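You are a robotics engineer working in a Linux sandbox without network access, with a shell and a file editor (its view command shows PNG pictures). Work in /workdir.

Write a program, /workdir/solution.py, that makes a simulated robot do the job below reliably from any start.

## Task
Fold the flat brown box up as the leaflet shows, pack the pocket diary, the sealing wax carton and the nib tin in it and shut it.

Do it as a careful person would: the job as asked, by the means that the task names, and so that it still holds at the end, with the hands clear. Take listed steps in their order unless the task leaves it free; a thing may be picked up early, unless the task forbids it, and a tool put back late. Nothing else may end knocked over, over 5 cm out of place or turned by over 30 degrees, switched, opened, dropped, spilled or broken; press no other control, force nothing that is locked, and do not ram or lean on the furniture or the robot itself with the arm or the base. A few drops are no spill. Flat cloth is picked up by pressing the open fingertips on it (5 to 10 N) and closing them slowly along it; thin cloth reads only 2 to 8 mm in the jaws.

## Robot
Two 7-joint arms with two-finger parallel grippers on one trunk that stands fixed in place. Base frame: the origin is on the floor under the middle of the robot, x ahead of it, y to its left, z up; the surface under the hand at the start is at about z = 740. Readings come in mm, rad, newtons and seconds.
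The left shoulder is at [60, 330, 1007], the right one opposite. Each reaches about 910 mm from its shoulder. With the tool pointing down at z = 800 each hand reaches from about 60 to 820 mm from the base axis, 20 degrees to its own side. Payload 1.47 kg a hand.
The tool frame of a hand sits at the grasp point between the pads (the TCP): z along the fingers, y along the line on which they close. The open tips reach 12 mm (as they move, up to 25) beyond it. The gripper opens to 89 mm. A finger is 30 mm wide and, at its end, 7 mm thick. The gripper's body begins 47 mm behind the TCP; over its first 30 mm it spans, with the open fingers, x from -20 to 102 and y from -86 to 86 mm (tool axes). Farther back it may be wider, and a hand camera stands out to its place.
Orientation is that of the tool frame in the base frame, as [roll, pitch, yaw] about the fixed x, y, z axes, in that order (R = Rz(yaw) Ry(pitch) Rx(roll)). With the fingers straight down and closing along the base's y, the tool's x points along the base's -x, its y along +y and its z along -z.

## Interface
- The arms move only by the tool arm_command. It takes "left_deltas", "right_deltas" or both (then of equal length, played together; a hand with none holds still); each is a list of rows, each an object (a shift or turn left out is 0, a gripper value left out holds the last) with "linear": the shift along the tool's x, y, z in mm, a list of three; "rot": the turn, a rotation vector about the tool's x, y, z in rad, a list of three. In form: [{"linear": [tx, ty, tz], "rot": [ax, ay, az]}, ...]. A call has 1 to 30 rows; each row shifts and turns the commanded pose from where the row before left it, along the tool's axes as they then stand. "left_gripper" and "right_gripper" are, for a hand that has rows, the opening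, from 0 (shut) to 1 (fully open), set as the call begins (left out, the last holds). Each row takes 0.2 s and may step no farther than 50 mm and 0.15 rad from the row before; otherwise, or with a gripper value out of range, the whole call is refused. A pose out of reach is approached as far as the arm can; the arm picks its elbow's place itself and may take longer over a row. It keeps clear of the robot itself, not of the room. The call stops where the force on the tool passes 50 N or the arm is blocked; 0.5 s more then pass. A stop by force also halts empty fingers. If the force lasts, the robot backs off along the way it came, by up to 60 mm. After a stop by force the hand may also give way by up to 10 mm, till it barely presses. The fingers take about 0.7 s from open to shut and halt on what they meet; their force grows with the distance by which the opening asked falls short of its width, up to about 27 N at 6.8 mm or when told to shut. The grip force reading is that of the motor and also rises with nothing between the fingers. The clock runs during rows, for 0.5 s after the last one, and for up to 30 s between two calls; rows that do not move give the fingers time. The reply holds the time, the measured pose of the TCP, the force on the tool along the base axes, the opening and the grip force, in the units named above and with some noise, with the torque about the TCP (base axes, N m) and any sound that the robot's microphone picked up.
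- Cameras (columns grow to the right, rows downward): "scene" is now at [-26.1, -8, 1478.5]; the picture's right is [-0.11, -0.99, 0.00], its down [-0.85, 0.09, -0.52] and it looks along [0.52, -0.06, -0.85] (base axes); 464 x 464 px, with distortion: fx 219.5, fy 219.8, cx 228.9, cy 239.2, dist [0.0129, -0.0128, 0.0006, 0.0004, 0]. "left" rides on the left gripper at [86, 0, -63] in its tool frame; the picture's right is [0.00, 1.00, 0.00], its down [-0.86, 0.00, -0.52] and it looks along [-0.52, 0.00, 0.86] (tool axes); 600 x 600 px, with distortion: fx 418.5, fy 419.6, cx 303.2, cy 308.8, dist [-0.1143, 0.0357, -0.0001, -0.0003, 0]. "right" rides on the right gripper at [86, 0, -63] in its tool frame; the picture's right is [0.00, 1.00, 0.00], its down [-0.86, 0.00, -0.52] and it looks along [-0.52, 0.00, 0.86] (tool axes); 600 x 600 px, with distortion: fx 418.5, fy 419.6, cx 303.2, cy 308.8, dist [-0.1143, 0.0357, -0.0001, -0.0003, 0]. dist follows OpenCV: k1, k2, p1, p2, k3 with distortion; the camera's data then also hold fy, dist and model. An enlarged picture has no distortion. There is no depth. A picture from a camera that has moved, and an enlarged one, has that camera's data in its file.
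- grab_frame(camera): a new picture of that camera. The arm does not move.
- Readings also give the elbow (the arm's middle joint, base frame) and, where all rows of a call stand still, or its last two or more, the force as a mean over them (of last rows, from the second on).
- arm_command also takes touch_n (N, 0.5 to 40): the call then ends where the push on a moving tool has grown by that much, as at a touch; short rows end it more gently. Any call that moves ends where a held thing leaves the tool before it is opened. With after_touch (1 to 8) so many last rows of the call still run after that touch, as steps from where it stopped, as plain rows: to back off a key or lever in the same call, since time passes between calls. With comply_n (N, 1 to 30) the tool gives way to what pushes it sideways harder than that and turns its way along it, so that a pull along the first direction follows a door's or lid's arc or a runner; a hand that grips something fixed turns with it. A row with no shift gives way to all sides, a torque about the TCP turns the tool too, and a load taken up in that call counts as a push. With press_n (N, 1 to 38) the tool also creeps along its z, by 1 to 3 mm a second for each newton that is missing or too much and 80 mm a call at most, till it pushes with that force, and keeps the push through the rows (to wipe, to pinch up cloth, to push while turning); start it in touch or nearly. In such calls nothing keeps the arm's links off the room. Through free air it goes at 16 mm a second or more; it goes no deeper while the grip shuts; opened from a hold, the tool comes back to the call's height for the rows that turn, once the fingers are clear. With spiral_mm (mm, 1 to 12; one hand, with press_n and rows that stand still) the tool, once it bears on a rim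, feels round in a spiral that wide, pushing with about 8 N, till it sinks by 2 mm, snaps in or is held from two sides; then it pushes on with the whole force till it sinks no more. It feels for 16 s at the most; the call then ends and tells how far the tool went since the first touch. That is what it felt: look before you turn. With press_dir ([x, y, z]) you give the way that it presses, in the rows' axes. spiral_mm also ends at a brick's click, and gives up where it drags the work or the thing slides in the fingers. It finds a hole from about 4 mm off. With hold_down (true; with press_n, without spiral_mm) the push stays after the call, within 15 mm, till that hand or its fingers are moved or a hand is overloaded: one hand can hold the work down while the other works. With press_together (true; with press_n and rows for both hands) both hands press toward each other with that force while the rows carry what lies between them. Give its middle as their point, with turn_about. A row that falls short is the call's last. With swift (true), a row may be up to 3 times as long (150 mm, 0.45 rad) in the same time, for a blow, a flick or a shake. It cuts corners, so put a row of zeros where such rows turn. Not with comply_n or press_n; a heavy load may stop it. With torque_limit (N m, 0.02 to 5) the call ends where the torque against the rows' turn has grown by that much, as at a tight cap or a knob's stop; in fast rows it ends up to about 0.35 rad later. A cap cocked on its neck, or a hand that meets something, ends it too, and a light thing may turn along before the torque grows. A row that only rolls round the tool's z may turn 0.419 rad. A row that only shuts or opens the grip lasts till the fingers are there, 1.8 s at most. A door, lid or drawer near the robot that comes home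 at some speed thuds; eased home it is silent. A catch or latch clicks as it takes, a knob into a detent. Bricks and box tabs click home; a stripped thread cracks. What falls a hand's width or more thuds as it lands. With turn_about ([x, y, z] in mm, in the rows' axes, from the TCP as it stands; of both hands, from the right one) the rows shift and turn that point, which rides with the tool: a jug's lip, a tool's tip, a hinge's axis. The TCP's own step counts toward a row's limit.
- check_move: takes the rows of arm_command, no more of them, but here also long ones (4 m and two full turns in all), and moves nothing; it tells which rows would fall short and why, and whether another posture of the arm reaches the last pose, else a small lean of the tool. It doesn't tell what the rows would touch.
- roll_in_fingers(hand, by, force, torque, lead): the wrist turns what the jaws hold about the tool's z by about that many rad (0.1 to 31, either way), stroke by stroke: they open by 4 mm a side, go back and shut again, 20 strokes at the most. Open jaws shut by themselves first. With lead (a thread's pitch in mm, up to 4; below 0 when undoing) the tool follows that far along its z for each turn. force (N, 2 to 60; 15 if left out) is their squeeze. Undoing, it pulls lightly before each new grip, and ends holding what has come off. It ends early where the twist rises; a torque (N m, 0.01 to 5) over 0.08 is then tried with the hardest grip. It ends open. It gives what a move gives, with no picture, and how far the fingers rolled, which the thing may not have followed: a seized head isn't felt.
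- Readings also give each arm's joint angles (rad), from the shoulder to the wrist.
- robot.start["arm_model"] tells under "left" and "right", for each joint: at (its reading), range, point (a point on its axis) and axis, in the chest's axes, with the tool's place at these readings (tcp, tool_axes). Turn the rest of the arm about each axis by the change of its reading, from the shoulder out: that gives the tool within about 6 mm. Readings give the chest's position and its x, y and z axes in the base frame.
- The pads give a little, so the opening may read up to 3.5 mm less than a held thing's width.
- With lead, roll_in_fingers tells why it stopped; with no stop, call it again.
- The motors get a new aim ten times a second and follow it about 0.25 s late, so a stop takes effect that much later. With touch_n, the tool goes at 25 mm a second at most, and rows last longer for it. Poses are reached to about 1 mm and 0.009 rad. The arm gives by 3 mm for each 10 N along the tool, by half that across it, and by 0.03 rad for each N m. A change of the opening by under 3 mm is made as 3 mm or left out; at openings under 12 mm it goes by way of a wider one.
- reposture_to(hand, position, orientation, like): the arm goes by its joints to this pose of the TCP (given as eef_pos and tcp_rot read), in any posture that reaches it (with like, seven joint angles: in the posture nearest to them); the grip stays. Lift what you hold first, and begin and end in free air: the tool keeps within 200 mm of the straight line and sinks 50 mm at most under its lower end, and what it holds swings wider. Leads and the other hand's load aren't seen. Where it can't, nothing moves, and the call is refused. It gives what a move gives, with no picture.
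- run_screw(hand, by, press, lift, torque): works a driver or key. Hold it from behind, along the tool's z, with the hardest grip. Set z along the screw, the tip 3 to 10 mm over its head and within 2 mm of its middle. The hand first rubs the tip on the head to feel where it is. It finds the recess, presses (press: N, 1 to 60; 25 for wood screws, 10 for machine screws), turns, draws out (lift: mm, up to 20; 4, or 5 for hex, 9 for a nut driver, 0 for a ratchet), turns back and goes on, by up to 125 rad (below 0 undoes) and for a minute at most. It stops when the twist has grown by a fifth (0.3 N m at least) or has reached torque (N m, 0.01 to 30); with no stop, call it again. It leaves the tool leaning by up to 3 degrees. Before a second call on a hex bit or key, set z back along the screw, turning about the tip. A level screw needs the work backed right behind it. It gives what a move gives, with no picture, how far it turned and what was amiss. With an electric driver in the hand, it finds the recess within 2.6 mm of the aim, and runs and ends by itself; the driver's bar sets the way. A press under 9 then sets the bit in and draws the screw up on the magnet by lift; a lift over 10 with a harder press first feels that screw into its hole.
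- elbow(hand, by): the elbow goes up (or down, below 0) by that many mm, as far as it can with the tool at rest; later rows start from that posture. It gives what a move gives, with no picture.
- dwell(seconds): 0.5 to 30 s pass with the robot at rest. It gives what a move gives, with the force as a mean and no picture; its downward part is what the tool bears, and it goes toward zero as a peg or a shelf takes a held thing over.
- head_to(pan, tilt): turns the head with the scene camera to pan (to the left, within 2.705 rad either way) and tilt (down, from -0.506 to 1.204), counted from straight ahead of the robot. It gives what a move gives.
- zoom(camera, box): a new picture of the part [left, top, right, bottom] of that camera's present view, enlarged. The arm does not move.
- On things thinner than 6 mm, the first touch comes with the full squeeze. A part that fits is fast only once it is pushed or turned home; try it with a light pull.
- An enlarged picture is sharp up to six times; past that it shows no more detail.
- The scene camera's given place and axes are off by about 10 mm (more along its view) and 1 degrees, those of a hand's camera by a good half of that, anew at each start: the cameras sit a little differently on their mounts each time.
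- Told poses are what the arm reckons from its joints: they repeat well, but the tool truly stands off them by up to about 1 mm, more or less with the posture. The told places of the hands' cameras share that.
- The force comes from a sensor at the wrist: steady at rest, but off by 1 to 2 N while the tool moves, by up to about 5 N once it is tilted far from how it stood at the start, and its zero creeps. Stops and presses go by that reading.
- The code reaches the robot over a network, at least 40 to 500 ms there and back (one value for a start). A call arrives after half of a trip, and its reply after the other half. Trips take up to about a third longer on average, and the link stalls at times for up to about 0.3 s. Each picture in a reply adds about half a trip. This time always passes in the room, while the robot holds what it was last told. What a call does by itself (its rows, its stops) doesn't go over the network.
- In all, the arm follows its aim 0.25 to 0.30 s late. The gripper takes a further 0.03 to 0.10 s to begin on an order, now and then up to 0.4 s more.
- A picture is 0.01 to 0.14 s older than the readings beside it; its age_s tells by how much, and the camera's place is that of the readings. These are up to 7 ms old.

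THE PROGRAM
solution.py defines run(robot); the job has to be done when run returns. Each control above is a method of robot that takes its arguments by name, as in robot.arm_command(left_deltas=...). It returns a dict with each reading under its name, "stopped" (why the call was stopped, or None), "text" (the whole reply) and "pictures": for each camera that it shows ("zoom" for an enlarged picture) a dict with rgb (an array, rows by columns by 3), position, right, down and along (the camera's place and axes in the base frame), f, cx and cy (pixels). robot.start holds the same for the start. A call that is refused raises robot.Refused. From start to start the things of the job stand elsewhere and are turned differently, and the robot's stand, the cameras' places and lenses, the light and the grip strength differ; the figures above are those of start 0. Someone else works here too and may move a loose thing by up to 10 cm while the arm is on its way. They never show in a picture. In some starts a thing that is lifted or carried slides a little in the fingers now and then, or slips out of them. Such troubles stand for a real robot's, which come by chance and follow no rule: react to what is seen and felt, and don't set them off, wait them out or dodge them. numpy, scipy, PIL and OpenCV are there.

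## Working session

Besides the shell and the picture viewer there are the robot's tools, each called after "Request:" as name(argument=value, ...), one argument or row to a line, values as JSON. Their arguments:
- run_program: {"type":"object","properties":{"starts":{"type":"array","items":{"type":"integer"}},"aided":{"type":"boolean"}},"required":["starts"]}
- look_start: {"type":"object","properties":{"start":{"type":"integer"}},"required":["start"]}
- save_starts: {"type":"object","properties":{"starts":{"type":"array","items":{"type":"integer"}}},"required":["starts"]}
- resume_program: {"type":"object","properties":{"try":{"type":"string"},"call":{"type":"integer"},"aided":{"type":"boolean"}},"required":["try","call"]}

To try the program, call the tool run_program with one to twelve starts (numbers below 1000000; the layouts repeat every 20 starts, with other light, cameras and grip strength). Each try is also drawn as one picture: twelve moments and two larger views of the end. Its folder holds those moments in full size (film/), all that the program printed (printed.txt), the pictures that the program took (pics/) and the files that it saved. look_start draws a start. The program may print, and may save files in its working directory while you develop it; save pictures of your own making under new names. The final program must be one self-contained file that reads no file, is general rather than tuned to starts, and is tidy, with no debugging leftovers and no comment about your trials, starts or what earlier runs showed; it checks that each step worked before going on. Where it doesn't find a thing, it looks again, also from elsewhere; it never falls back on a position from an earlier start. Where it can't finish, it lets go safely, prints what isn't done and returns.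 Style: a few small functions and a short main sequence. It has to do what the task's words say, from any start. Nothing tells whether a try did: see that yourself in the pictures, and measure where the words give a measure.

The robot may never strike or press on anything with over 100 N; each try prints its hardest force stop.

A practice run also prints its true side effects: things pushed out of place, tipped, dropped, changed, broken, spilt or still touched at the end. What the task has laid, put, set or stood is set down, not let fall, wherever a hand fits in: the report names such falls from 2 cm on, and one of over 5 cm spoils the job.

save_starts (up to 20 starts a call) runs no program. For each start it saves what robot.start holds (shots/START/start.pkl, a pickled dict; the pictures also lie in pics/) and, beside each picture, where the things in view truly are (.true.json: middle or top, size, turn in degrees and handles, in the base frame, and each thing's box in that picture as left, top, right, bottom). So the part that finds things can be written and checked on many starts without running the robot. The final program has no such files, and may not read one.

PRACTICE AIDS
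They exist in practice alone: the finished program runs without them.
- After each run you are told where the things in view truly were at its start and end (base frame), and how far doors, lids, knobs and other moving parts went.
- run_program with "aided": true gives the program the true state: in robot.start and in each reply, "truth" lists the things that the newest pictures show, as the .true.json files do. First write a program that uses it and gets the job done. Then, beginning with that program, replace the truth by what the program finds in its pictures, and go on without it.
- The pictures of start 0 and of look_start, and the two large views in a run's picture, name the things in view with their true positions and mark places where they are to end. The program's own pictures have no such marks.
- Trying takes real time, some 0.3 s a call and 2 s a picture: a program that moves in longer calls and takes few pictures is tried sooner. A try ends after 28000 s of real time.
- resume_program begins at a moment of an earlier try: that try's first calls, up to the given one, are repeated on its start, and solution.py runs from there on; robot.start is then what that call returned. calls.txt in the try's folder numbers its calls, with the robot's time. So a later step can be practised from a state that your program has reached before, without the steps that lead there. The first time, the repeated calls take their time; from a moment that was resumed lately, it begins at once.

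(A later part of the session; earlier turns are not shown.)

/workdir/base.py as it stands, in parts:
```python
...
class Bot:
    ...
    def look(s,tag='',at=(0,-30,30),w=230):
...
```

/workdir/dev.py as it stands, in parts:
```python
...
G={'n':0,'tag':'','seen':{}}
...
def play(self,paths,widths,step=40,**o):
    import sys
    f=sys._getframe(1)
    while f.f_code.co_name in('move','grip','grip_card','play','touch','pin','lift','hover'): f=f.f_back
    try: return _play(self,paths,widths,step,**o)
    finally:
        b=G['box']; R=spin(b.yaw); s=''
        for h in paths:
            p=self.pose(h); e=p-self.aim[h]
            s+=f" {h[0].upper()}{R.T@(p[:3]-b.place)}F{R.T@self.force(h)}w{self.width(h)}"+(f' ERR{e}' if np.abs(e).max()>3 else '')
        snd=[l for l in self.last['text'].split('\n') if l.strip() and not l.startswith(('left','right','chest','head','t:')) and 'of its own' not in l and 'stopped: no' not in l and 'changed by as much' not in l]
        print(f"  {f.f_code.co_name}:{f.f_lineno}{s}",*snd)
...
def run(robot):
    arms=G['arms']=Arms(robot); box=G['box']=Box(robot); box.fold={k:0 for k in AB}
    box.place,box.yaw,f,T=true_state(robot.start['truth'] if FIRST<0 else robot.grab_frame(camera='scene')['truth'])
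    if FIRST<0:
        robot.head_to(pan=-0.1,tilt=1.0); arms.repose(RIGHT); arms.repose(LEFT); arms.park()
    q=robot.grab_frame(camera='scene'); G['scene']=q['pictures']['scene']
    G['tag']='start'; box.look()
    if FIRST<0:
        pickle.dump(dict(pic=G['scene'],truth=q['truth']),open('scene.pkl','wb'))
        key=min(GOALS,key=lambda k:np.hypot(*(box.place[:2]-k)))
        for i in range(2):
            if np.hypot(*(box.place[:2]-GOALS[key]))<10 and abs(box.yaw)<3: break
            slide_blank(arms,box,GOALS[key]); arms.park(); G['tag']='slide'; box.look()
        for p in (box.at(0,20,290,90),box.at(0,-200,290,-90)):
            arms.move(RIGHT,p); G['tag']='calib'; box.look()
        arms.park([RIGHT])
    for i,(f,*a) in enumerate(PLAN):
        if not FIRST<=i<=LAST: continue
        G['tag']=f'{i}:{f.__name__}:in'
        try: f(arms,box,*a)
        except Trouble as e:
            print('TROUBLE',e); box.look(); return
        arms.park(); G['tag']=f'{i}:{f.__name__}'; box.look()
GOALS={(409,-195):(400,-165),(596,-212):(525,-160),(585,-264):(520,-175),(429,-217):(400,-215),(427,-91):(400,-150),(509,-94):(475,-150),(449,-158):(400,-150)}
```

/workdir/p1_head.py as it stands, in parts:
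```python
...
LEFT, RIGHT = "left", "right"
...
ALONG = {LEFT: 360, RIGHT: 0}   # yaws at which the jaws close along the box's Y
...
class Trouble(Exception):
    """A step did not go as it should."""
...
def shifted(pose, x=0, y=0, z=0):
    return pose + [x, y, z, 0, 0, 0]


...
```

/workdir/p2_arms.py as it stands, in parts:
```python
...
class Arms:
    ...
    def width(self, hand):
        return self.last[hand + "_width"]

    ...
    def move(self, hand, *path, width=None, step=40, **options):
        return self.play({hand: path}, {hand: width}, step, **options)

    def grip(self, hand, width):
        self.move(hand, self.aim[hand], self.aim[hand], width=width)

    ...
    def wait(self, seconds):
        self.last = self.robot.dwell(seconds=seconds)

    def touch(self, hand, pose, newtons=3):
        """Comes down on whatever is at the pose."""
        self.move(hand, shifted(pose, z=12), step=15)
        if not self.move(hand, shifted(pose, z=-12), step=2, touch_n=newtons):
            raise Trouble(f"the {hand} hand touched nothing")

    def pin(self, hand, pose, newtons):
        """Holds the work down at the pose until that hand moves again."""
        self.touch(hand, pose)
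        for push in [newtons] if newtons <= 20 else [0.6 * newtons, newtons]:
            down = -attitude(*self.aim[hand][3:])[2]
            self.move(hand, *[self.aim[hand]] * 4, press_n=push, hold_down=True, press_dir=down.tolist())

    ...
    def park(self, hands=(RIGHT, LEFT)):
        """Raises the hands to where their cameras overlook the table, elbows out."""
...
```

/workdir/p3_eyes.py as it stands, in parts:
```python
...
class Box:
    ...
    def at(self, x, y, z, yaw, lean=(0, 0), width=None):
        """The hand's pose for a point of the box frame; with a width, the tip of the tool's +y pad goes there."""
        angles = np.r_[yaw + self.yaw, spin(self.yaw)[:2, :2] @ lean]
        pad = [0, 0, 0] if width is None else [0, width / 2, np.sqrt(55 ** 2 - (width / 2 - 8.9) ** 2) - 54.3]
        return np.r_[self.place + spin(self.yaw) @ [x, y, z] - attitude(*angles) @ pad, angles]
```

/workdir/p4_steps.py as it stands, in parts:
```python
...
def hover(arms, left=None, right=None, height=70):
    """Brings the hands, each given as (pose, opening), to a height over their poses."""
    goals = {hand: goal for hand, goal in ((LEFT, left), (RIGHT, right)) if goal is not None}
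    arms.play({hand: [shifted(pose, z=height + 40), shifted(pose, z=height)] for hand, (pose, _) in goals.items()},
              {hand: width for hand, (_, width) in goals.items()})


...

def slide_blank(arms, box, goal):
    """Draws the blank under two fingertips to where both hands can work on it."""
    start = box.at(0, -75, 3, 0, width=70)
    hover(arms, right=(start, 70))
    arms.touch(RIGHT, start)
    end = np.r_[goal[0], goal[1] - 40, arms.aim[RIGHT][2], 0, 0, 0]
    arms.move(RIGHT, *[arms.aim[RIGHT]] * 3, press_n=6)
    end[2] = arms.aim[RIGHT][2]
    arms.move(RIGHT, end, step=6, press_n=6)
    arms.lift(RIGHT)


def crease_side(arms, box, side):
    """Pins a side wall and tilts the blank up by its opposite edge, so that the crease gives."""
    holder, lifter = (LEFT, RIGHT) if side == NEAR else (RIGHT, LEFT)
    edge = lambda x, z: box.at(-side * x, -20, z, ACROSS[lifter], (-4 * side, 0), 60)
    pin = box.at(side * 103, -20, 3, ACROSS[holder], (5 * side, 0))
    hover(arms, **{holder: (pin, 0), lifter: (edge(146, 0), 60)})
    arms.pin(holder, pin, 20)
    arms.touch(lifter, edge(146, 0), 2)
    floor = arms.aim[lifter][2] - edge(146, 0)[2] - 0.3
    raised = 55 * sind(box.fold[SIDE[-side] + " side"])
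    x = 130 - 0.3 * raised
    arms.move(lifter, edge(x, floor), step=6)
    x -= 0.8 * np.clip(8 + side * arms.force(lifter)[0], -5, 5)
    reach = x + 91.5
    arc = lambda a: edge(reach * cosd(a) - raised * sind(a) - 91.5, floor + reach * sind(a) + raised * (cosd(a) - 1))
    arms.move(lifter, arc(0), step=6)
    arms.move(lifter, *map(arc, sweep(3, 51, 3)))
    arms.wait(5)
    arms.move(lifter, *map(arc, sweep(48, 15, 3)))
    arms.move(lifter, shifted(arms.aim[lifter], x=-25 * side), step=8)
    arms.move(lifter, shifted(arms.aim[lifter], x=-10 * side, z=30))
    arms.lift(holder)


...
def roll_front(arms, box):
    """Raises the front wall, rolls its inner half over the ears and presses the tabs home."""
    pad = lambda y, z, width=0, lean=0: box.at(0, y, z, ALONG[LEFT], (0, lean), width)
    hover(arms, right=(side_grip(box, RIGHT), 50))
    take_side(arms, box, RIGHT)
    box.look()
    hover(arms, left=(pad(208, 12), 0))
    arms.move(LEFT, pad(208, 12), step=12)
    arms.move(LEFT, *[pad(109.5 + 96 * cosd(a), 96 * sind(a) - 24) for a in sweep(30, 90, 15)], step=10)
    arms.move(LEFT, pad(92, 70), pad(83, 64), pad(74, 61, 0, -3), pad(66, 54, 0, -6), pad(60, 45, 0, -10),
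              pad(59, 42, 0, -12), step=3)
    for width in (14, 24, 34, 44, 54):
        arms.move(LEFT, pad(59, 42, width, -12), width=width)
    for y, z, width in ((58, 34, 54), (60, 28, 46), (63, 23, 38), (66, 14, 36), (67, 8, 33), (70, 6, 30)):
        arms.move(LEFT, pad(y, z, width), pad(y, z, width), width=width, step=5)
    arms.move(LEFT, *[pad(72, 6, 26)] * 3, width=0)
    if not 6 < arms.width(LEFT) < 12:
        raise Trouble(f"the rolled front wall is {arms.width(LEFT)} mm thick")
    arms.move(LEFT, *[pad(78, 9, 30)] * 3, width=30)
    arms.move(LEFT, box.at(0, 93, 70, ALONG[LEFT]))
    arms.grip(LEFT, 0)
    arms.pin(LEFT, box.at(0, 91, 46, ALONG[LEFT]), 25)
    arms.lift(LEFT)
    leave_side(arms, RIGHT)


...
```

Request:
resume_program(
  try="036_start0",
  call=195,
  aided=true,
)

```text
start 0: the program ran to its end; ended at 418 s after 13 calls; force stops 0; side effects: flat box front is still touched; flat box inner is still touched; flat box left side is still touched; picture: runs/038_start0/film.png
truly, at the start (base frame, mm): flat brown box middle [409.0, -195.0, 741.0], turned 173.0 degrees; pocket diary middle [463.0, 251.0, 752.0], turned -21.0 degrees; flat brown box inside top [409.0, -197.0, 743.0], turned 173.0 degrees; sealing wax carton middle [436.0, 181.0, 752.0], turned -21.0 degrees; nib tin middle [411.0, 117.0, 752.0], turned -21.0 degrees; order tray middle [437.0, 184.0, 745.0], turned -21.0 degrees; green cloth middle [673.0, 250.0, 761.0], its own corners [[708.0, 166.0, 763.0], [581.0, 206.0, 743.0], [641.0, 226.0, 783.0], [766.0, 237.0, 741.0]], 30% lying open; flat brown box left side middle [522.0, -210.0, 741.0], turned to 0.0 degrees (shut 90.0, open 0.0); flat brown box front wall middle [424.0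, -78.0, 741.0], turned to -0.0 degrees (shut 90.0, open 0.0); flat brown box right side middle [297.0, -181.0, 741.0], turned to 0.0 degrees (shut 90.0, open 0.0); flat brown box back wall middle [394.0, -313.0, 741.0], turned to -0.0 degrees (shut 90.0, open 0.0); flat brown box wall top middle [428.0, -53.0, 741.0], turned to 0.0 degrees (shut 90.0, open 0.0); flat brown box left front ear middle [537.0, -90.0, 741.0], turned to -0.0 degrees (shut 90.0, open 0.0); flat brown box inner wall middle [431.0, -29.0, 741.0], turned to 0.0 degrees (shut 90.0, open 0.0); flat brown box left back ear middle [506.0, -326.0, 741.0], turned to 0.0 degrees (shut 90.0, open 0.0); flat brown box right front ear middle [313.0, -62.0, 741.0], turned to -0.0 degrees (shut 90.0, open 0.0)
truly, at the end (base frame, mm): flat brown box middle [409.0, -180.0, 742.0], turned 177.0 degrees; pocket diary middle [463.0, 251.0, 752.0], turned -21.0 degrees; flat brown box inside top [409.0, -181.0, 744.0], turned 177.0 degrees; sealing wax carton middle [436.0, 181.0, 752.0], turned -21.0 degrees; nib tin middle [411.0, 117.0, 752.0], turned -21.0 degrees; flat brown box inner wall middle [415.0, -90.0, 765.0], turned to 102.2 degrees (shut 90.0, open 0.0); flat brown box front wall middle [415.0, -83.0, 764.0], turned to 90.3 degrees (shut 90.0, open 0.0); flat brown box wall top middle [415.0, -87.0, 786.0], turned to 78.2 degrees (shut 90.0, open 0.0); flat brown box left side middle [501.0, -185.0, 764.0], turned to 89.8 degrees (shut 90.0, open 0.0); flat brown box left back ear middle [472.0, -281.0, 764.0], turned to 79.5 degrees (shut 90.0, open 0.0); flat brown box right front ear middle [350.0, -83.0, 764.0], turned to 89.7 degrees (shut 90.0, open 0.0); flat brown box back wall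 middle [403.0, -298.0, 744.0], turned to 2.0 degrees (shut 90.0, open 0.0); flat brown box right side middle [318.0, -174.0, 764.0], turned to 88.6 degrees (shut 90.0, open 0.0); flat brown box right back ear middle [336.0, -273.0, 765.0], turned to 81.0 degrees (shut 90.0, open 0.0); flat brown box left lid wing middle [500.0, -419.0, 745.0], turned to 1.4 degrees (shut 90.0, open 0.0); flat brown box lid middle [397.0, -410.0, 745.0], turned to -2.1 degrees (shut 90.0, open 0.0)
truly, parts that move: flat brown box left side turns from 90 (shut) to 0 (open) degrees: 0 at the start, 0 to 135.9 on the way, 89.8 at the end; flat brown box front wall turns from 90 (shut) to 0 (open) degrees: -0 at the start, -0 to 91 on the way, 90.3 at the end; flat brown box right side turns from 90 (shut) to 0 (open) degrees: 0 at the start, 0 to 134.2 on the way, 88.6 at the end; flat brown box back wall turns from 90 (shut) to 0 (open) degrees: -0 at the start, -0 to 17.2 on the way, 2 at the end; flat brown box wall top turns from 90 (shut) to 0 (open) degrees: 0 at the start, 0 to 95.4 on the way, 78.2 at the end; flat brown box left front ear turns from 90 (shut) to 0 (open) degrees: -0 at the start, -3.1 to 143.2 on the way, 89.7 at the end; flat brown box inner wall turns from 90 (shut) to 0 (open) degrees: 0 at the start, 0 to 109.1 on the way, 102.2 at the end; flat brown box left back ear turns from 90 (shut) to 0 (open) degrees: 0 at the start, -3 to 142.8 on the way, 79.5 at the end
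ST stalled [ 409. -177.] -4.0 tilt 0 Ebf=80 Eff=90 Sf=90 F=89 I=87 Ebn=81 Efn=90 Sn=88 T=79
w 9.6
  body:539 L[-0.2 91.7  5.6]F[-0.3  6.4  1.4]w9.6
ST lean3 [ 409. -179.] -3.2 tilt 0 Ebf=80 Eff=90 Sf=90 F=90 I=109 Ebn=81 Efn=90 Sn=88 T=71
  body:539 L[-0.3 91.6  5.9]F[ 1.   3.5 -0.5]w10.8
ST lean6 [ 409. -178.] -3.7 tilt 1 Ebf=80 Eff=90 Sf=90 F=90 I=108 Ebn=81 Efn=90 Sn=88 T=71
  body:539 L[-0.2 91.1  6.1]F[ 1.2  3.7 -0.7]w12.4
ST lean9 [ 409. -178.] -3.7 tilt 1 Ebf=80 Eff=90 Sf=90 F=90 I=108 Ebn=81 Efn=90 Sn=88 T=70
  body:539 L[-0.2 90.3  6.4]F[0.8 3.8 0.4]w14.4
ST lean12 [ 409. -178.] -3.7 tilt 1 Ebf=80 Eff=90 Sf=90 F=90 I=108 Ebn=81 Efn=90 Sn=88 T=70
  body:539 L[-0.6 90.9  5.6]F[-0.3  7.5 -0.7]w9.6
ST lean0 [ 409. -180.] -3.2 tilt 0 Ebf=80 Eff=90 Sf=90 F=90 I=102 Ebn=81 Efn=90 Sn=89 T=78
t: 417.3
left_eef_pos: [414.7, -86.4, 770.0]
left_tcp_rot: [-3.136, 0.0, -0.063]
left_wrist_force: [0.2, 7.5, -0.7]
left_moment: [0.09, -0.07, 0.24]
left_width: 9.6
left_gripper_force: 18.1
left_joint angles: [0.089, 0.778, 0.883, 1.869, -0.782, 0.888, 1.304]
left_elbow: [284.9, 269.1, 1192.0]
right_eef_pos: [498.2, -228.6, 784.3]
right_tcp_rot: [3.142, -0.436, 1.504]
right_wrist_force: [-0.8, -6.9, 1.1]
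right_moment: [0.16, -0.03, 0.38]
right_width: 3.2
right_gripper_force: 23.7
right_joint angles: [-1.326, 1.222, 1.381, 2.3, -1.108, 0.859, -0.757]
right_elbow: [177.1, -588.0, 1098.1]
left joints allow a turn about the tool's z of: [4.538, -2.793]
chest position: [0.0, 0.0, 1007.1]
chest axes: [[1.0, 0.0, 0.0], [0.0, 1.0, 0.0], [0.0, 0.0, 1.0]]
head pan, tilt: [-0.099, 0.998]
```

```bash
cd /workdir; python3 - <<'E'
import re
s=open('p4_steps.py').read()
a=s.index('def slide_blank'); b=s.index('def crease_side')
s=s[:a]+'''def slide_blank(arms, box, goal):
    """Draws the blank under both hands to where they can work on it, square to the robot."""
    fingers = lambda: {LEFT: box.at(0, 140, 8, ALONG[LEFT], (-14, 14)), RIGHT: box.at(0, -230, 3, ALONG[RIGHT])}
    hover(arms, **{hand: (pose, 0) for hand, pose in fingers().items()})
    for hand, pose in fingers().items():
        arms.touch(hand, pose)
    depth = {hand: arms.aim[hand][2] - pose[2] - 6 for hand, pose in fingers().items()}
    paths = {LEFT: [], RIGHT: []}
    for x, y, yaw in np.linspace([*box.place[:2], box.yaw], [*goal, 0], 25):
        box.place[:2], box.yaw = (x, y), yaw
        for hand, pose in fingers().items():
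            paths[hand].append(shifted(pose, z=depth[hand]))
    arms.play(paths, {})
    arms.play({hand: [shifted(arms.aim[hand], z=20)] for hand in paths}, {}, step=5)


'''+s[b:]
a=s.index('    arms.move(LEFT, *[pad(72, 6, 26)] * 3, width=0)'); b=s.index('    arms.pin(LEFT, box.at(0, 91, 46')
s=s[:a]+'''    pinch = lambda z, lean=0: box.at(0, 91, z, ALONG[LEFT], (0, lean))
    for lean in (0, 6, 10, 14):
        arms.move(LEFT, pinch(5, lean), pinch(5, lean), pinch(5), width=0, step=4)
        arms.wait(3)
        if arms.width(LEFT) < 11:
            break
    if not 6 < arms.width(LEFT) < 11:
        raise Trouble(f"the rolled front wall is {arms.width(LEFT)} mm thick")
    arms.grip(LEFT, 28)
    arms.move(LEFT, pinch(70), step=20)
    arms.grip(LEFT, 0)
'''+s[b:]
s=s.replace("arms.pin(LEFT, box.at(0, 91, 46, ALONG[LEFT]), 25)","arms.pin(LEFT, pinch(46), 25)")
open('p4_steps.py','w').write(s)
s=open('dev.py').read()
s=s.replace("""        key=min(GOALS""","""        for p in (box.at(0,20,290,90),box.at(0,-200,290,-90)):
            arms.move(RIGHT,p); G['tag']='calib'; box.look()
        arms.park([RIGHT])
        key=min(GOALS""").replace("""        for p in (box.at(0,20,290,90),box.at(0,-200,290,-90)):
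            arms.move(RIGHT,p); G['tag']='calib'; box.look()
        arms.park([RIGHT])
    for i""","    for i").replace("and 'stopped: no' not in l","and 'stopped: no' not in l and 'joints allow' not in l")
s=s.replace("        except Trouble as e:\n            print('TROUBLE',e); box.look(); return","        except Trouble as e:\n            print('TROUBLE',e); box.look(); break")
s=s.replace("GOALS={","    print('\\n'*1500)\nGOALS={")
open('dev.py','w').write(s)
E
./mk; python3 mock.py | grep -v '^$'| tail -2
```

```text
LOOK 15:shut_lid t649 [ 409. -195.] -7.2
290 calls 649.2000000000002
```

Request:
run_program(
  starts=[2,13,6,12],
  aided=true,
)

```text
start 2: the program ran to its end; ended at 240 s after 124 calls; force stops 1, the hardest at 50 N; side effects: flat box is still touched; flat box left front ear is still touched; picture: runs/039_start2/film.png
truly, at the start (base frame, mm): flat brown box middle [596.0, -212.0, 741.0], turned 148.0 degrees; pocket diary middle [644.0, 119.0, 752.0], turned -116.0 degrees; flat brown box inside top [595.0, -213.0, 743.0], turned 148.0 degrees; sealing wax carton middle [576.0, 152.0, 752.0], turned -116.0 degrees; nib tin middle [514.0, 182.0, 752.0], turned -116.0 degrees; flat brown box right back ear middle [438.0, -253.0, 741.0], turned to 0.0 degrees (shut 90.0, open 0.0); flat brown box right lid wing middle [385.0, -357.0, 741.0], turned to 0.0 degrees (shut 90.0, open 0.0); flat brown box right side middle [500.0, -153.0, 741.0], turned to 0.0 degrees (shut 90.0, open 0.0); flat brown box back wall middle [534.0, -313.0, 741.0], turned to -0.0 degrees (shut 90.0, open 0.0); flat brown box lid middle [475.0, -409.0, 741.0], turned to 0.0 degrees (shut 90.0, open 0.0); flat brown box right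 front ear middle [563.0, -50.0, 741.0], turned to -0.0 degrees (shut 90.0, open 0.0); order tray middle [579.0, 151.0, 745.0], turned -116.0 degrees; flat brown box left back ear middle [631.0, -371.0, 741.0], turned to 0.0 degrees (shut 90.0, open 0.0); flat brown box lid flap middle [418.0, -501.0, 741.0], turned to 0.0 degrees (shut 90.0, open 0.0); flat brown box left lid wing middle [562.0, -466.0, 741.0], turned to 0.0 degrees (shut 90.0, open 0.0); flat brown box front wall middle [658.0, -111.0, 741.0], turned to -0.0 degrees (shut 90.0, open 0.0)
truly, at the end (base frame, mm): flat brown box middle [565.0, -167.0, 741.0], turned 172.0 degrees; pocket diary middle [644.0, 119.0, 752.0], turned -116.0 degrees; flat brown box inside top [565.0, -169.0, 743.0], turned 172.0 degrees; sealing wax carton middle [576.0, 152.0, 752.0], turned -116.0 degrees; nib tin middle [514.0, 182.0, 752.0], turned -116.0 degrees; flat brown box left front ear middle [684.0, -62.0, 760.0], turned to -2.6 degrees (shut 90.0, open 0.0); flat brown box back wall middle [549.0, -284.0, 741.0], turned to 0.0 degrees (shut 90.0, open 0.0); flat brown box front wall middle [582.0, -50.0, 742.0], turned to 0.3 degrees (shut 90.0, open 0.0); flat brown box wall top middle [585.0, -25.0, 742.0], turned to -0.0 degrees (shut 90.0, open 0.0); flat brown box inner wall middle [589.0, -1.0, 742.0], turned to 0.0 degrees (shut 90.0, open 0.0); flat brown box right side middle [468.0, -153.0, 762.0], turned to 71.0 degrees (shut 90.0, open 0.0); flat brown box right back ear middle [452.0, -270.0, 762.0], turned to 0.3 degrees (shut 90.0, open 0.0); flat brown box left side middle [667.0, -181.0, 760.0], turned to 60.6 degrees (shut 90.0, open 0.0); flat brown box left back ear middle [650.0,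 -298.0, 760.0], turned to -1.1 degrees (shut 90.0, open 0.0); flat brown box right front ear middle [507.0, -60.0, 770.0], turned to 79.3 degrees (shut 90.0, open 0.0); flat brown box lid middle [533.0, -396.0, 741.0], turned to -0.0 degrees (shut 90.0, open 0.0)
truly, parts that move: flat brown box right back ear turns from 90 (shut) to 0 (open) degrees: 0 at the start, 0 to 0.3 on the way, 0.3 at the end; flat brown box right lid wing turns from 90 (shut) to 0 (open) degrees: 0 at the start, 0 to 1.7 on the way, 1.4 at the end; flat brown box right side turns from 90 (shut) to 0 (open) degrees: 0 at the start, 0 to 129.7 on the way, 71 at the end; flat brown box back wall turns from 90 (shut) to 0 (open) degrees: -0 at the start, -0 to 12.6 on the way, 0 at the end; flat brown box lid turns from 90 (shut) to 0 (open) degrees: 0 at the start, 0 to 0 on the way, -0 at the end; flat brown box right front ear turns from 90 (shut) to 0 (open) degrees: -0 at the start, -0.3 to 142.7 on the way, 79.3 at the end; flat brown box left back ear turns from 90 (shut) to 0 (open) degrees: 0 at the start, -3.2 to 0.6 on the way, -1.1 at the end; flat brown box lid flap turns from 90 (shut) to 0 (open) degrees: 0 at the start, 0 to 0 on the way, 0 at the end
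ld_ears:259 R[  0.  -55.3  13.3]F[0.  0.  0.2]w50.0
  fold_ears:259 R[  0.1 -55.4   1.6]F[-0.   0.3  0.6]w50.0
  fold_ears:259 R[  0.3 -54.6   1. ]F[-4.8 -1.7 13.4]w51.1
  fold_ears:261 L[-131.9  120.3   80.5]F[-0.   0.2  0.4]w0.0
  fold_ears:262 L[-131.3  120.7    9.2]F[-0.3  0.5  0.3]w0.0
  fold_ears:263 L[-60.4  80.7   9.7]F[0.  1.2 0.8]w0.0
  fold_ears:265 L[-74.3 124.9  80.4]F[-0.4  0.3  0.3]w0.0
  fold_ears:261 L[ 87.  121.4  80.9]F[-0.7  0.4  0.3]w0.0 ERR[-44.3   7.9   0.9  -0.2  -0.1  -0.2]
  fold_ears:262 L[ 84.8 120.7   7.9]F[-0.7  0.   0.3]w0.0 stops so far: 1, the hardest at 50 N stopped in row 6 (right hand): the force on the tool passed its limit at 50 N (the readings are from after the stop); the commanded pose is now the measured one
TROUBLE stopped in row 6 (right hand): the force on the tool passed its limit at 50 N (the readings are from after the stop); the commanded pose is now the measured one
LOOK 4:fold_ears:in t240 [ 565. -167.] -8.0 Eff=-3 Sf=60 Efn=79 Sn=71

start 13: the program ran to its end; ended at 406 s after 206 calls; force stops 0; side effects: flat box front is still touched; flat box left side is still touched; flat box roll is still touched; flat box inner is still touched; picture: runs/039_start13/film.png
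truly, at the start (base frame, mm): flat brown box middle [429.0, -217.0, 741.0], turned 166.0 degrees; pocket diary middle [480.0, 200.0, 752.0], turned -41.0 degrees; flat brown box inside top [429.0, -219.0, 743.0], turned 166.0 degrees; sealing wax carton middle [430.0, 144.0, 752.0], turned -41.0 degrees; nib tin middle [385.0, 91.0, 752.0], turned -41.0 degrees; order tray middle [432.0, 146.0, 745.0], turned -41.0 degrees; flat brown box inner wall middle [470.0, -55.0, 741.0], turned to 0.0 degrees (shut 90.0, open 0.0); green cloth middle [673.0, 200.0, 761.0], its own corners [[708.0, 116.0, 763.0], [581.0, 156.0, 743.0], [641.0, 176.0, 783.0], [766.0, 187.0, 741.0]], 30% lying open; flat brown box wall top middle [464.0, -79.0, 741.0], turned to 0.0 degrees (shut 90.0, open 0.0); flat brown box right front ear middle [349.0, -73.0, 741.0], turned to -0.0 degrees (shut 90.0, open 0.0); flat brown box right side middle [319.0, -190.0, 741.0], turned to 0.0 degrees (shut 90.0, open 0.0); flat brown box front wall middle [458.0, -103.0, 741.0], turned to -0.0 degrees (shut 90.0, open 0.0); flat brown box left side middle [539.0, -245.0, 741.0], turned to 0.0 degrees (shut 90.0, open 0.0); flat brown box back wall middle [400.0, -332.0, 741.0], turned to -0.0 degrees (shut 90.0, open 0.0); flat brown box left front ear middle [568.0, -128.0, 741.0], turned to -0.0 degrees (shut 90.0, open 0.0); flat brown box right back ear middle [291.0, -304.0, 741.0], turned to 0.0 degrees (shut 90.0, open 0.0)
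truly, at the end (base frame, mm): flat brown box middle [418.0, -227.0, 742.0], turned 178.0 degrees; pocket diary middle [480.0, 200.0, 752.0], turned -41.0 degrees; flat brown box inside top [418.0, -229.0, 743.0], turned 178.0 degrees; sealing wax carton middle [430.0, 144.0, 752.0], turned -41.0 degrees; nib tin middle [385.0, 91.0, 752.0], turned -41.0 degrees; flat brown box wall top middle [422.0, -132.0, 785.0], turned to 80.4 degrees (shut 90.0, open 0.0); flat brown box front wall middle [422.0, -130.0, 763.0], turned to 87.3 degrees (shut 90.0, open 0.0); flat brown box inner wall middle [421.0, -156.0, 786.0], turned to 12.9 degrees (shut 90.0, open 0.0); flat brown box left side middle [510.0, -231.0, 763.0], turned to 89.6 degrees (shut 90.0, open 0.0); flat brown box left back ear middle [482.0, -328.0, 763.0], turned to 78.4 degrees (shut 90.0, open 0.0); flat brown box left front ear middle [486.0, -137.0, 763.0], turned to 89.4 degrees (shut 90.0, open 0.0); flat brown box right front ear middle [356.0, -137.0, 764.0], turned to 102.4 degrees (shut 90.0, open 0.0); flat brown box back wall middle [413.0, -345.0, 742.0], turned to 1.2 degrees (shut 90.0, open 0.0); flat brown box right side middle [325.0, -223.0, 763.0], turned to 86.8 degrees (shut 90.0, open 0.0); flat brown box right back ear middle [345.0, -322.0, 764.0], turned to 80.5 degrees (shut 90.0, open 0.0); flat brown box left lid wing middle [512.0, -466.0, 742.0], turned to 1.4 degrees (shut 90.0, open 0.0)
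truly, parts that move: flat brown box inner wall turns from 90 (shut) to 0 (open) degrees: 0 at the start, 0 to 23.3 on the way, 12.9 at the end; flat brown box wall top turns from 90 (shut) to 0 (open) degrees: 0 at the start, 0 to 93.3 on the way, 80.4 at the end; flat brown box right front ear turns from 90 (shut) to 0 (open) degrees: -0 at the start, -0.3 to 142.1 on the way, 102.4 at the end; flat brown box right side turns from 90 (shut) to 0 (open) degrees: 0 at the start, 0 to 129 on the way, 86.8 at the end; flat brown box front wall turns from 90 (shut) to 0 (open) degrees: -0 at the start, -0 to 91.5 on the way, 87.3 at the end; flat brown box left side turns from 90 (shut) to 0 (open) degrees: 0 at the start, 0 to 137.1 on the way, 89.6 at the end; flat brown box back wall turns from 90 (shut) to 0 (open) degrees: -0 at the start, -0 to 15.7 on the way, 1.2 at the end; flat brown box left front ear turns from 90 (shut) to 0 (open) degrees: -0 at the start, -5.6 to 141.5 on the way, 89.4 at the end
ERR[-0.7 -2.7  4.8  0.   0.   0.4]
  roll_front:313 L[-0.6 79.6 35.4]F[-0.5  0.7 11.2]w49.2 ERR[-0.7 -3.4  8.5  0.  -0.3  0.6]
  roll_front:313 L[ 0.1 79.3 36.2]F[-3.8  9.  21.2]w45.2 ERR[-0.1 -2.7 13.4  0.1 -0.   1.4]
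  roll_front:313 L[ 0.  79.1 35.8]F[-4.9  9.2 33.3]w45.2 ERR[-0.2 -4.9 21.9  0.1 -0.2  1.2]
  roll_front:313 L[ 0.  75.7 28.1]F[-2.5  2.2 27.7]w53.5 ERR[-0.4 -7.8 19.9  0.1 -0.5  1.2]
  roll_front:313 L[ 0.6 86.8 11.6]F[-0.7  7.   9.1]w34.6 ERR[ 0.7  1.7  5.2  0.2 -0.  -0.5]
  roll_front:316 L[ 0.5 90.  10.6]F[0.2 1.9 8. ]w33.3 ERR[ 0.4 -1.1  5.6  0.2  0.   0.2]
  roll_front:316 L[ 0.2 90.1 10.4]F[1.2 1.6 7. ]w33.3 ERR[ 0.1 -0.9  5.4  0.2  0.   0. ]
  roll_front:316 L[-0.2 90.4 10.2]F[0.7 2.4 6.8]w33.3 ERR[-0.3 -0.5  5.2  0.1  0.   0.4]
  roll_front:316 L[-0.4 90.1  9.7]F[0.2 1.2 6. ]w33.3 ERR[-0.5 -0.8  4.7  0.   0.2  0.4]
TROUBLE the rolled front wall is 33.3 mm thick
LOOK 7:roll_front:in t406 [ 418. -227.] -2.1 Ebf=78 Eff=89 Sf=90 F=87 I=13 Ebn=80 Efn=102 Sn=87 T=80

start 6: the program ran to its end; ended at 360 s after 188 calls; force stops 0; side effects: flat box left side is still touched; picture: runs/039_start6/film.png
truly, at the start (base frame, mm): flat brown box middle [427.0, -91.0, 741.0], turned 172.0 degrees; pocket diary middle [363.0, 265.0, 752.0], turned 140.0 degrees; flat brown box inside top [426.0, -93.0, 743.0], turned 172.0 degrees; sealing wax carton middle [411.0, 323.0, 752.0], turned 140.0 degrees; nib tin middle [455.0, 376.0, 752.0], turned 140.0 degrees; flat brown box front wall middle [443.0, 26.0, 741.0], turned to -0.0 degrees (shut 90.0, open 0.0); flat brown box right side middle [315.0, -75.0, 741.0], turned to 0.0 degrees (shut 90.0, open 0.0); order tray middle [409.0, 320.0, 745.0], turned 140.0 degrees; flat brown box right front ear middle [332.0, 44.0, 741.0], turned to -0.0 degrees (shut 90.0, open 0.0); flat brown box wall top middle [447.0, 50.0, 741.0], turned to 0.0 degrees (shut 90.0, open 0.0); flat brown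 box inner wall middle [451.0, 75.0, 741.0], turned to 0.0 degrees (shut 90.0, open 0.0); flat brown box left side middle [539.0, -107.0, 741.0], turned to 0.0 degrees (shut 90.0, open 0.0); flat brown box left front ear middle [556.0, 12.0, 741.0], turned to -0.0 degrees (shut 90.0, open 0.0); flat brown box back wall middle [410.0, -208.0, 741.0], turned to -0.0 degrees (shut 90.0, open 0.0); flat brown box right back ear middle [298.0, -191.0, 741.0], turned to 0.0 degrees (shut 90.0, open 0.0); flat brown box left back ear middle [521.0, -224.0, 741.0], turned to 0.0 degrees (shut 90.0, open 0.0)
truly, at the end (base frame, mm): flat brown box middle [404.0, -152.0, 742.0], turned -180.0 degrees; pocket diary middle [363.0, 265.0, 752.0], turned 140.0 degrees; flat brown box inside top [404.0, -153.0, 743.0], turned -180.0 degrees; sealing wax carton middle [411.0, 323.0, 752.0], turned 140.0 degrees; nib tin middle [455.0, 376.0, 752.0], turned 140.0 degrees; flat brown box front wall middle [404.0, -34.0, 748.0], turned to 17.1 degrees (shut 90.0, open 0.0); flat brown box left side middle [496.0, -152.0, 763.0], turned to 89.9 degrees (shut 90.0, open 0.0); flat brown box wall top middle [404.0, -11.0, 755.0], turned to 0.2 degrees (shut 90.0, open 0.0); flat brown box left back ear middle [472.0, -249.0, 763.0], turned to 79.3 degrees (shut 90.0, open 0.0); flat brown box left front ear middle [469.0, -54.0, 763.0], turned to 81.2 degrees (shut 90.0, open 0.0); flat brown box right front ear middle [333.0, -53.0, 769.0], turned to 78.0 degrees (shut 90.0, open 0.0); flat brown box inner wall middle [404.0, 13.0, 763.0], turned to 0.0 degrees (shut 90.0, open 0.0); flat brown box back wall middle [405.0, -270.0, 742.0], turned to 1.8 degrees (shut 90.0, open 0.0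); flat brown box right side middle [307.0, -152.0, 762.0], turned to 75.3 degrees (shut 90.0, open 0.0); flat brown box right back ear middle [331.0, -249.0, 768.0], turned to 80.4 degrees (shut 90.0, open 0.0); flat brown box left lid wing middle [508.0, -386.0, 743.0], turned to 1.4 degrees (shut 90.0, open 0.0)
truly, parts that move: flat brown box front wall turns from 90 (shut) to 0 (open) degrees: -0 at the start, -0 to 48 on the way, 17.1 at the end; flat brown box right side turns from 90 (shut) to 0 (open) degrees: 0 at the start, 0 to 135 on the way, 75.3 at the end; flat brown box right front ear turns from 90 (shut) to 0 (open) degrees: -0 at the start, -1.5 to 141.6 on the way, 78 at the end; flat brown box wall top turns from 90 (shut) to 0 (open) degrees: 0 at the start, 0 to 0.2 on the way, 0.2 at the end; flat brown box inner wall turns from 90 (shut) to 0 (open) degrees: 0 at the start, 0 to 0 on the way, 0 at the end; flat brown box left side turns from 90 (shut) to 0 (open) degrees: 0 at the start, 0 to 136 on the way, 89.9 at the end; flat brown box left front ear turns from 90 (shut) to 0 (open) degrees: -0 at the start, -3.3 to 142.8 on the way, 81.2 at the end; flat brown box back wall turns from 90 (shut) to 0 (open) degrees: -0 at the start, -0 to 17.1 on the way, 1.8 at the end
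0.1  0.3 -0.2]w0.0
  roll_front:306 L[ -1.  208.4  12.4]F[-0.3  0.2  0.1]w0.0
  roll_front:307 L[ -0.6 109.8  72.3]F[-0.1  0.5  0. ]w0.0
  roll_front:308 L[-0.5 59.7 42. ]F[-0.1  0.3  0.2]w0.0
  roll_front:311 L[-0.8 66.  44.5]F[-0.1  0.   0.2]w14.1
  roll_front:311 L[-0.6 70.9 45.6]F[ 0.2 -0.1  0.2]w23.9
  roll_front:311 L[-1.5 75.9 46. ]F[0.  0.3 0.4]w34.0
  roll_front:311 L[-0.4 81.1 46.5]F[0.1 0.2 0. ]w44.1
  roll_front:311 L[-0.5 86.2 45.9]F[0.2 0.  0.2]w54.0
  roll_front:313 L[-1.3 85.2 31.8]F[0.  0.1 0.2]w54.0
  roll_front:313 L[-0.5 83.2 26.9]F[-0.2  0.1 -0.1]w46.0
  roll_front:313 L[-0.4 82.1 23. ]F[-0.2  0.3  0.2]w38.0
  roll_front:313 L[-1.  84.6 14.2]F[ 0.   0.1 -0.3]w34.9
  roll_front:313 L[-1.2 83.4  8.7]F[-0.1  0.2  0.2]w31.9
  roll_front:313 L[-1.2 85.9  6.2]F[-0.1 -0.1 -0.3]w28.8
  roll_front:316 L[-0.5 91.1  5.6]F[-0.2  0.2 -0.3]w0.0
TROUBLE the rolled front wall is 0.0 mm thick
LOOK 7:roll_front:in t359 [ 404. -152.] 0.0 Ebf=79 Eff=81 Sf=90 F=17 Ebn=80 Efn=78 Sn=75

start 12: the program ran to its end; ended at 89 s after 52 calls; force stops 1, the hardest at 50 N; side effects: flat box right side is still touched; picture: runs/039_start12/film.png
truly, at the start (base frame, mm): flat brown box middle [509.0, -94.0, 741.0], turned -160.0 degrees; pocket diary middle [447.0, 205.0, 752.0], turned 144.0 degrees; flat brown box inside top [509.0, -96.0, 743.0], turned -160.0 degrees; sealing wax carton middle [491.0, 265.0, 752.0], turned 144.0 degrees; nib tin middle [532.0, 321.0, 752.0], turned 144.0 degrees; order tray middle [489.0, 263.0, 745.0], turned 144.0 degrees; flat brown box right side middle [402.0, -133.0, 741.0], turned to 0.0 degrees (shut 90.0, open 0.0); flat brown box right back ear middle [443.0, -244.0, 741.0], turned to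 0.0 degrees (shut 90.0, open 0.0); flat brown box back wall middle [549.0, -205.0, 741.0], turned to -0.0 degrees (shut 90.0, open 0.0); flat brown box right front ear middle [361.0, -20.0, 741.0], turned to -0.0 degrees (shut 90.0, open 0.0); flat brown box front wall middle [468.0, 17.0, 741.0], turned to -0.0 degrees (shut 90.0, open 0.0); flat brown box inner wall middle [451.0, 63.0, 741.0], turned to 0.0 degrees (shut 90.0, open 0.0); flat brown box wall top middle [459.0, 40.0, 741.0], turned to 0.0 degrees (shut 90.0, open 0.0); flat brown box left side middle [615.0, -55.0, 741.0], turned to 0.0 degrees (shut 90.0, open 0.0); flat brown box left front ear middle [573.0, 58.0, 741.0], turned to -0.0 degrees (shut 90.0, open 0.0); flat brown box left back ear middle [655.0, -165.0, 741.0], turned to 0.0 degrees (shut 90.0, open 0.0)
truly, at the end (base frame, mm): flat brown box middle [481.0, -152.0, 742.0], turned -178.0 degrees; pocket diary middle [447.0, 205.0, 752.0], turned 144.0 degrees; flat brown box inside top [481.0, -153.0, 743.0], turned -178.0 degrees; sealing wax carton middle [491.0, 265.0, 752.0], turned 144.0 degrees; nib tin middle [532.0, 321.0, 752.0], turned 144.0 degrees; flat brown box right side middle [368.0, -156.0, 743.0], turned to 4.7 degrees (shut 90.0, open 0.0); flat brown box right back ear middle [373.0, -274.0, 743.0], turned to 0.3 degrees (shut 90.0, open 0.0); flat brown box right front ear middle [363.0, -36.0, 743.0], turned to 0.4 degrees (shut 90.0, open 0.0); flat brown box back wall middle [486.0, -270.0, 742.0], turned to 0.1 degrees (shut 90.0, open 0.0); flat brown box front wall middle [476.0, -34.0, 742.0], turned to 0.2 degrees (shut 90.0, open 0.0); flat brown box wall top middle [475.0, -9.0, 742.0], turned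 to -0.0 degrees (shut 90.0, open 0.0); flat brown box left side middle [594.0, -147.0, 742.0], turned to 0.1 degrees (shut 90.0, open 0.0); flat brown box right lid wing middle [387.0, -390.0, 742.0], turned to 1.4 degrees (shut 90.0, open 0.0); flat brown box inner wall middle [474.0, 16.0, 742.0], turned to -0.0 degrees (shut 90.0, open 0.0); flat brown box left back ear middle [598.0, -265.0, 742.0], turned to 0.0 degrees (shut 90.0, open 0.0); flat brown box lid middle [490.0, -383.0, 742.0], turned to -0.1 degrees (shut 90.0, open 0.0)
truly, parts that move: flat brown box right side turns from 90 (shut) to 0 (open) degrees: 0 at the start, 0 to 4.7 on the way, 4.7 at the end; flat brown box right back ear turns from 90 (shut) to 0 (open) degrees: 0 at the start, 0 to 0.3 on the way, 0.3 at the end; flat brown box back wall turns from 90 (shut) to 0 (open) degrees: -0 at the start, -0 to 0.1 on the way, 0.1 at the end; flat brown box right front ear turns from 90 (shut) to 0 (open) degrees: -0 at the start, -0 to 0.4 on the way, 0.4 at the end; flat brown box front wall turns from 90 (shut) to 0 (open) degrees: -0 at the start, -0 to 0.2 on the way, 0.2 at the end; flat brown box inner wall turns from 90 (shut) to 0 (open) degrees: 0 at the start, 0 to 0 on the way, -0 at the end; flat brown box wall top turns from 90 (shut) to 0 (open) degrees: 0 at the start, 0 to 0 on the way, -0 at the end; flat brown box left side turns from 90 (shut) to 0 (open) degrees: 0 at the start, 0 to 0.1 on the way, 0.1 at the end
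.3 -0.3  0.4]w60.4
  crease_side:221 L[-103.3  -20.    15.7]F[ 0.2 -0.2  0. ]w0.0
  crease_side:221 L[-103.2  -20.7    3. ]F[ 0.1 -0.   0.6]w0.0
  crease_side:221 L[-102.9  -21.5    2.5]F[-2.5  7.7 20.4]w0.0
  crease_side:222 R[115.2 -21.4  10.9]F[-0.  -0.1  0.4]w60.4
  crease_side:222 R[114.7 -21.2  -0.7]F[-0.2  0.  -0.2]w60.4
  crease_side:226 R[103.6 -20.5  -0.2]F[ 7.1 -0.2  0.1]w62.0 ERR[ 3.7 -0.4  0.9 -0.1 -0.4 -0. ]
  crease_side:230 R[103.3 -20.9   0.3]F[ 7.6 -0.1  0. ]w62.0 ERR[ 4.2 -0.8  1.4 -0.1 -0.4 -0. ]
  crease_side:231 R[ 17.2 -19.7 168.3]F[-0.1  0.1 -0.1]w60.4 stops so far: 1, the hardest at 50 N stopped in row 17 (left hand): the force on the tool passed its limit at 50 N (the readings are from after the stop); the commanded pose is now the measured one
TROUBLE stopped in row 17 (left hand): the force on the tool passed its limit at 50 N (the readings are from after the stop); the commanded pose is now the measured one
LOOK 0:crease_side:in t88 [ 481. -152.] 2.1 Sn=5
```

```bash
cd /workdir; for s in 2 13 6 12; do echo == $s; grep -E "LOOK|TROUBLE" runs/039_start$s/printed.txt | grep -v calib | cut -c6-150; done
```

```text
== 2
start t12 [ 596. -212.] -31.7
slide t46 [ 562. -168.] -11.0
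slide t66 [ 557. -165.] -8.3
0:crease_side t106 [ 558. -165.] -8.0 Sn=10
1:crease_side t147 [ 560. -166.] -7.7 Sf=16 Sn=16
2:fold_side t179 [ 562. -166.] -7.2 Sf=16 Sn=73
3:fold_side t215 [ 562. -168.] -7.2 Sf=77 Sn=73
LE stopped in row 6 (right hand): the force on the tool passed its limit at 50 N (the readings are from after the stop); the commanded pose is no
4:fold_ears:in t240 [ 565. -167.] -8.0 Eff=-3 Sf=60 Efn=79 Sn=71
== 13
start t12 [ 429. -217.] -13.9
slide t50 [ 419. -217.] -6.2
slide t73 [ 415. -216.] -5.1
0:crease_side t111 [ 416. -217.] -5.1
1:crease_side t151 [ 417. -217.] -4.0 Sf=18
2:fold_side t184 [ 420. -217.] -3.7 Sf=18
3:fold_side t219 [ 420. -218.] -4.0 Sf=78
4:fold_ears t261 [ 421. -220.] -3.7 Eff=78 Sf=76
5:fold_ears t309 [ 422. -222.] -3.2 Ebf=78 Eff=78 Sf=76 Ebn=81
6:crease_front t346 [ 420. -225.] -2.9 Ebf=78 Eff=78 Sf=78 F=18 Ebn=80
7:roll_front:in t354 [ 417. -226.] -2.9 Ebf=78 Eff=78 Sf=89 F=17 Ebn=80 Efn=78 Sn=71
LE the rolled front wall is 33.3 mm thick
7:roll_front:in t406 [ 418. -227.] -2.1 Ebf=78 Eff=89 Sf=90 F=87 I=13 Ebn=80 Efn=102 Sn=87 T=80
== 6
start t12 [427. -91.] -8.0
slide t50 [ 403. -148.] -0.8
0:crease_side t89 [ 401. -149.] -0.8
1:crease_side t127 [ 403. -149.] -0.3 Sf=17
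2:fold_side t160 [ 404. -149.] 0.0 Sf=17
3:fold_side t194 [ 403. -150.] 0.0 Sf=77
4:fold_ears t237 [ 404. -149.] 0.0 Eff=79 Sf=76 Efn=79
5:fold_ears t282 [ 404. -150.] 0.0 Ebf=79 Eff=79 Sf=76 Ebn=80 Efn=79
6:crease_front t318 [ 403. -151.] 0.0 Ebf=79 Eff=79 Sf=78 F=18 Ebn=80 Efn=78
7:roll_front:in t326 [ 404. -152.] 0.0 Ebf=79 Eff=79 Sf=90 F=16 Ebn=80 Efn=78 Sn=75
LE the rolled front wall is 0.0 mm thick
7:roll_front:in t359 [ 404. -152.] 0.0 Ebf=79 Eff=81 Sf=90 F=17 Ebn=80 Efn=78 Sn=75
== 12
start t12 [509. -94.] 20.2
slide t46 [ 485. -148.] 4.0
slide t67 [ 479. -150.] 1.9
LE stopped in row 17 (left hand): the force on the tool passed its limit at 50 N (the readings are from after the stop); the commanded pose is no
0:crease_side:in t88 [ 481. -152.] 2.1 Sn=5
```

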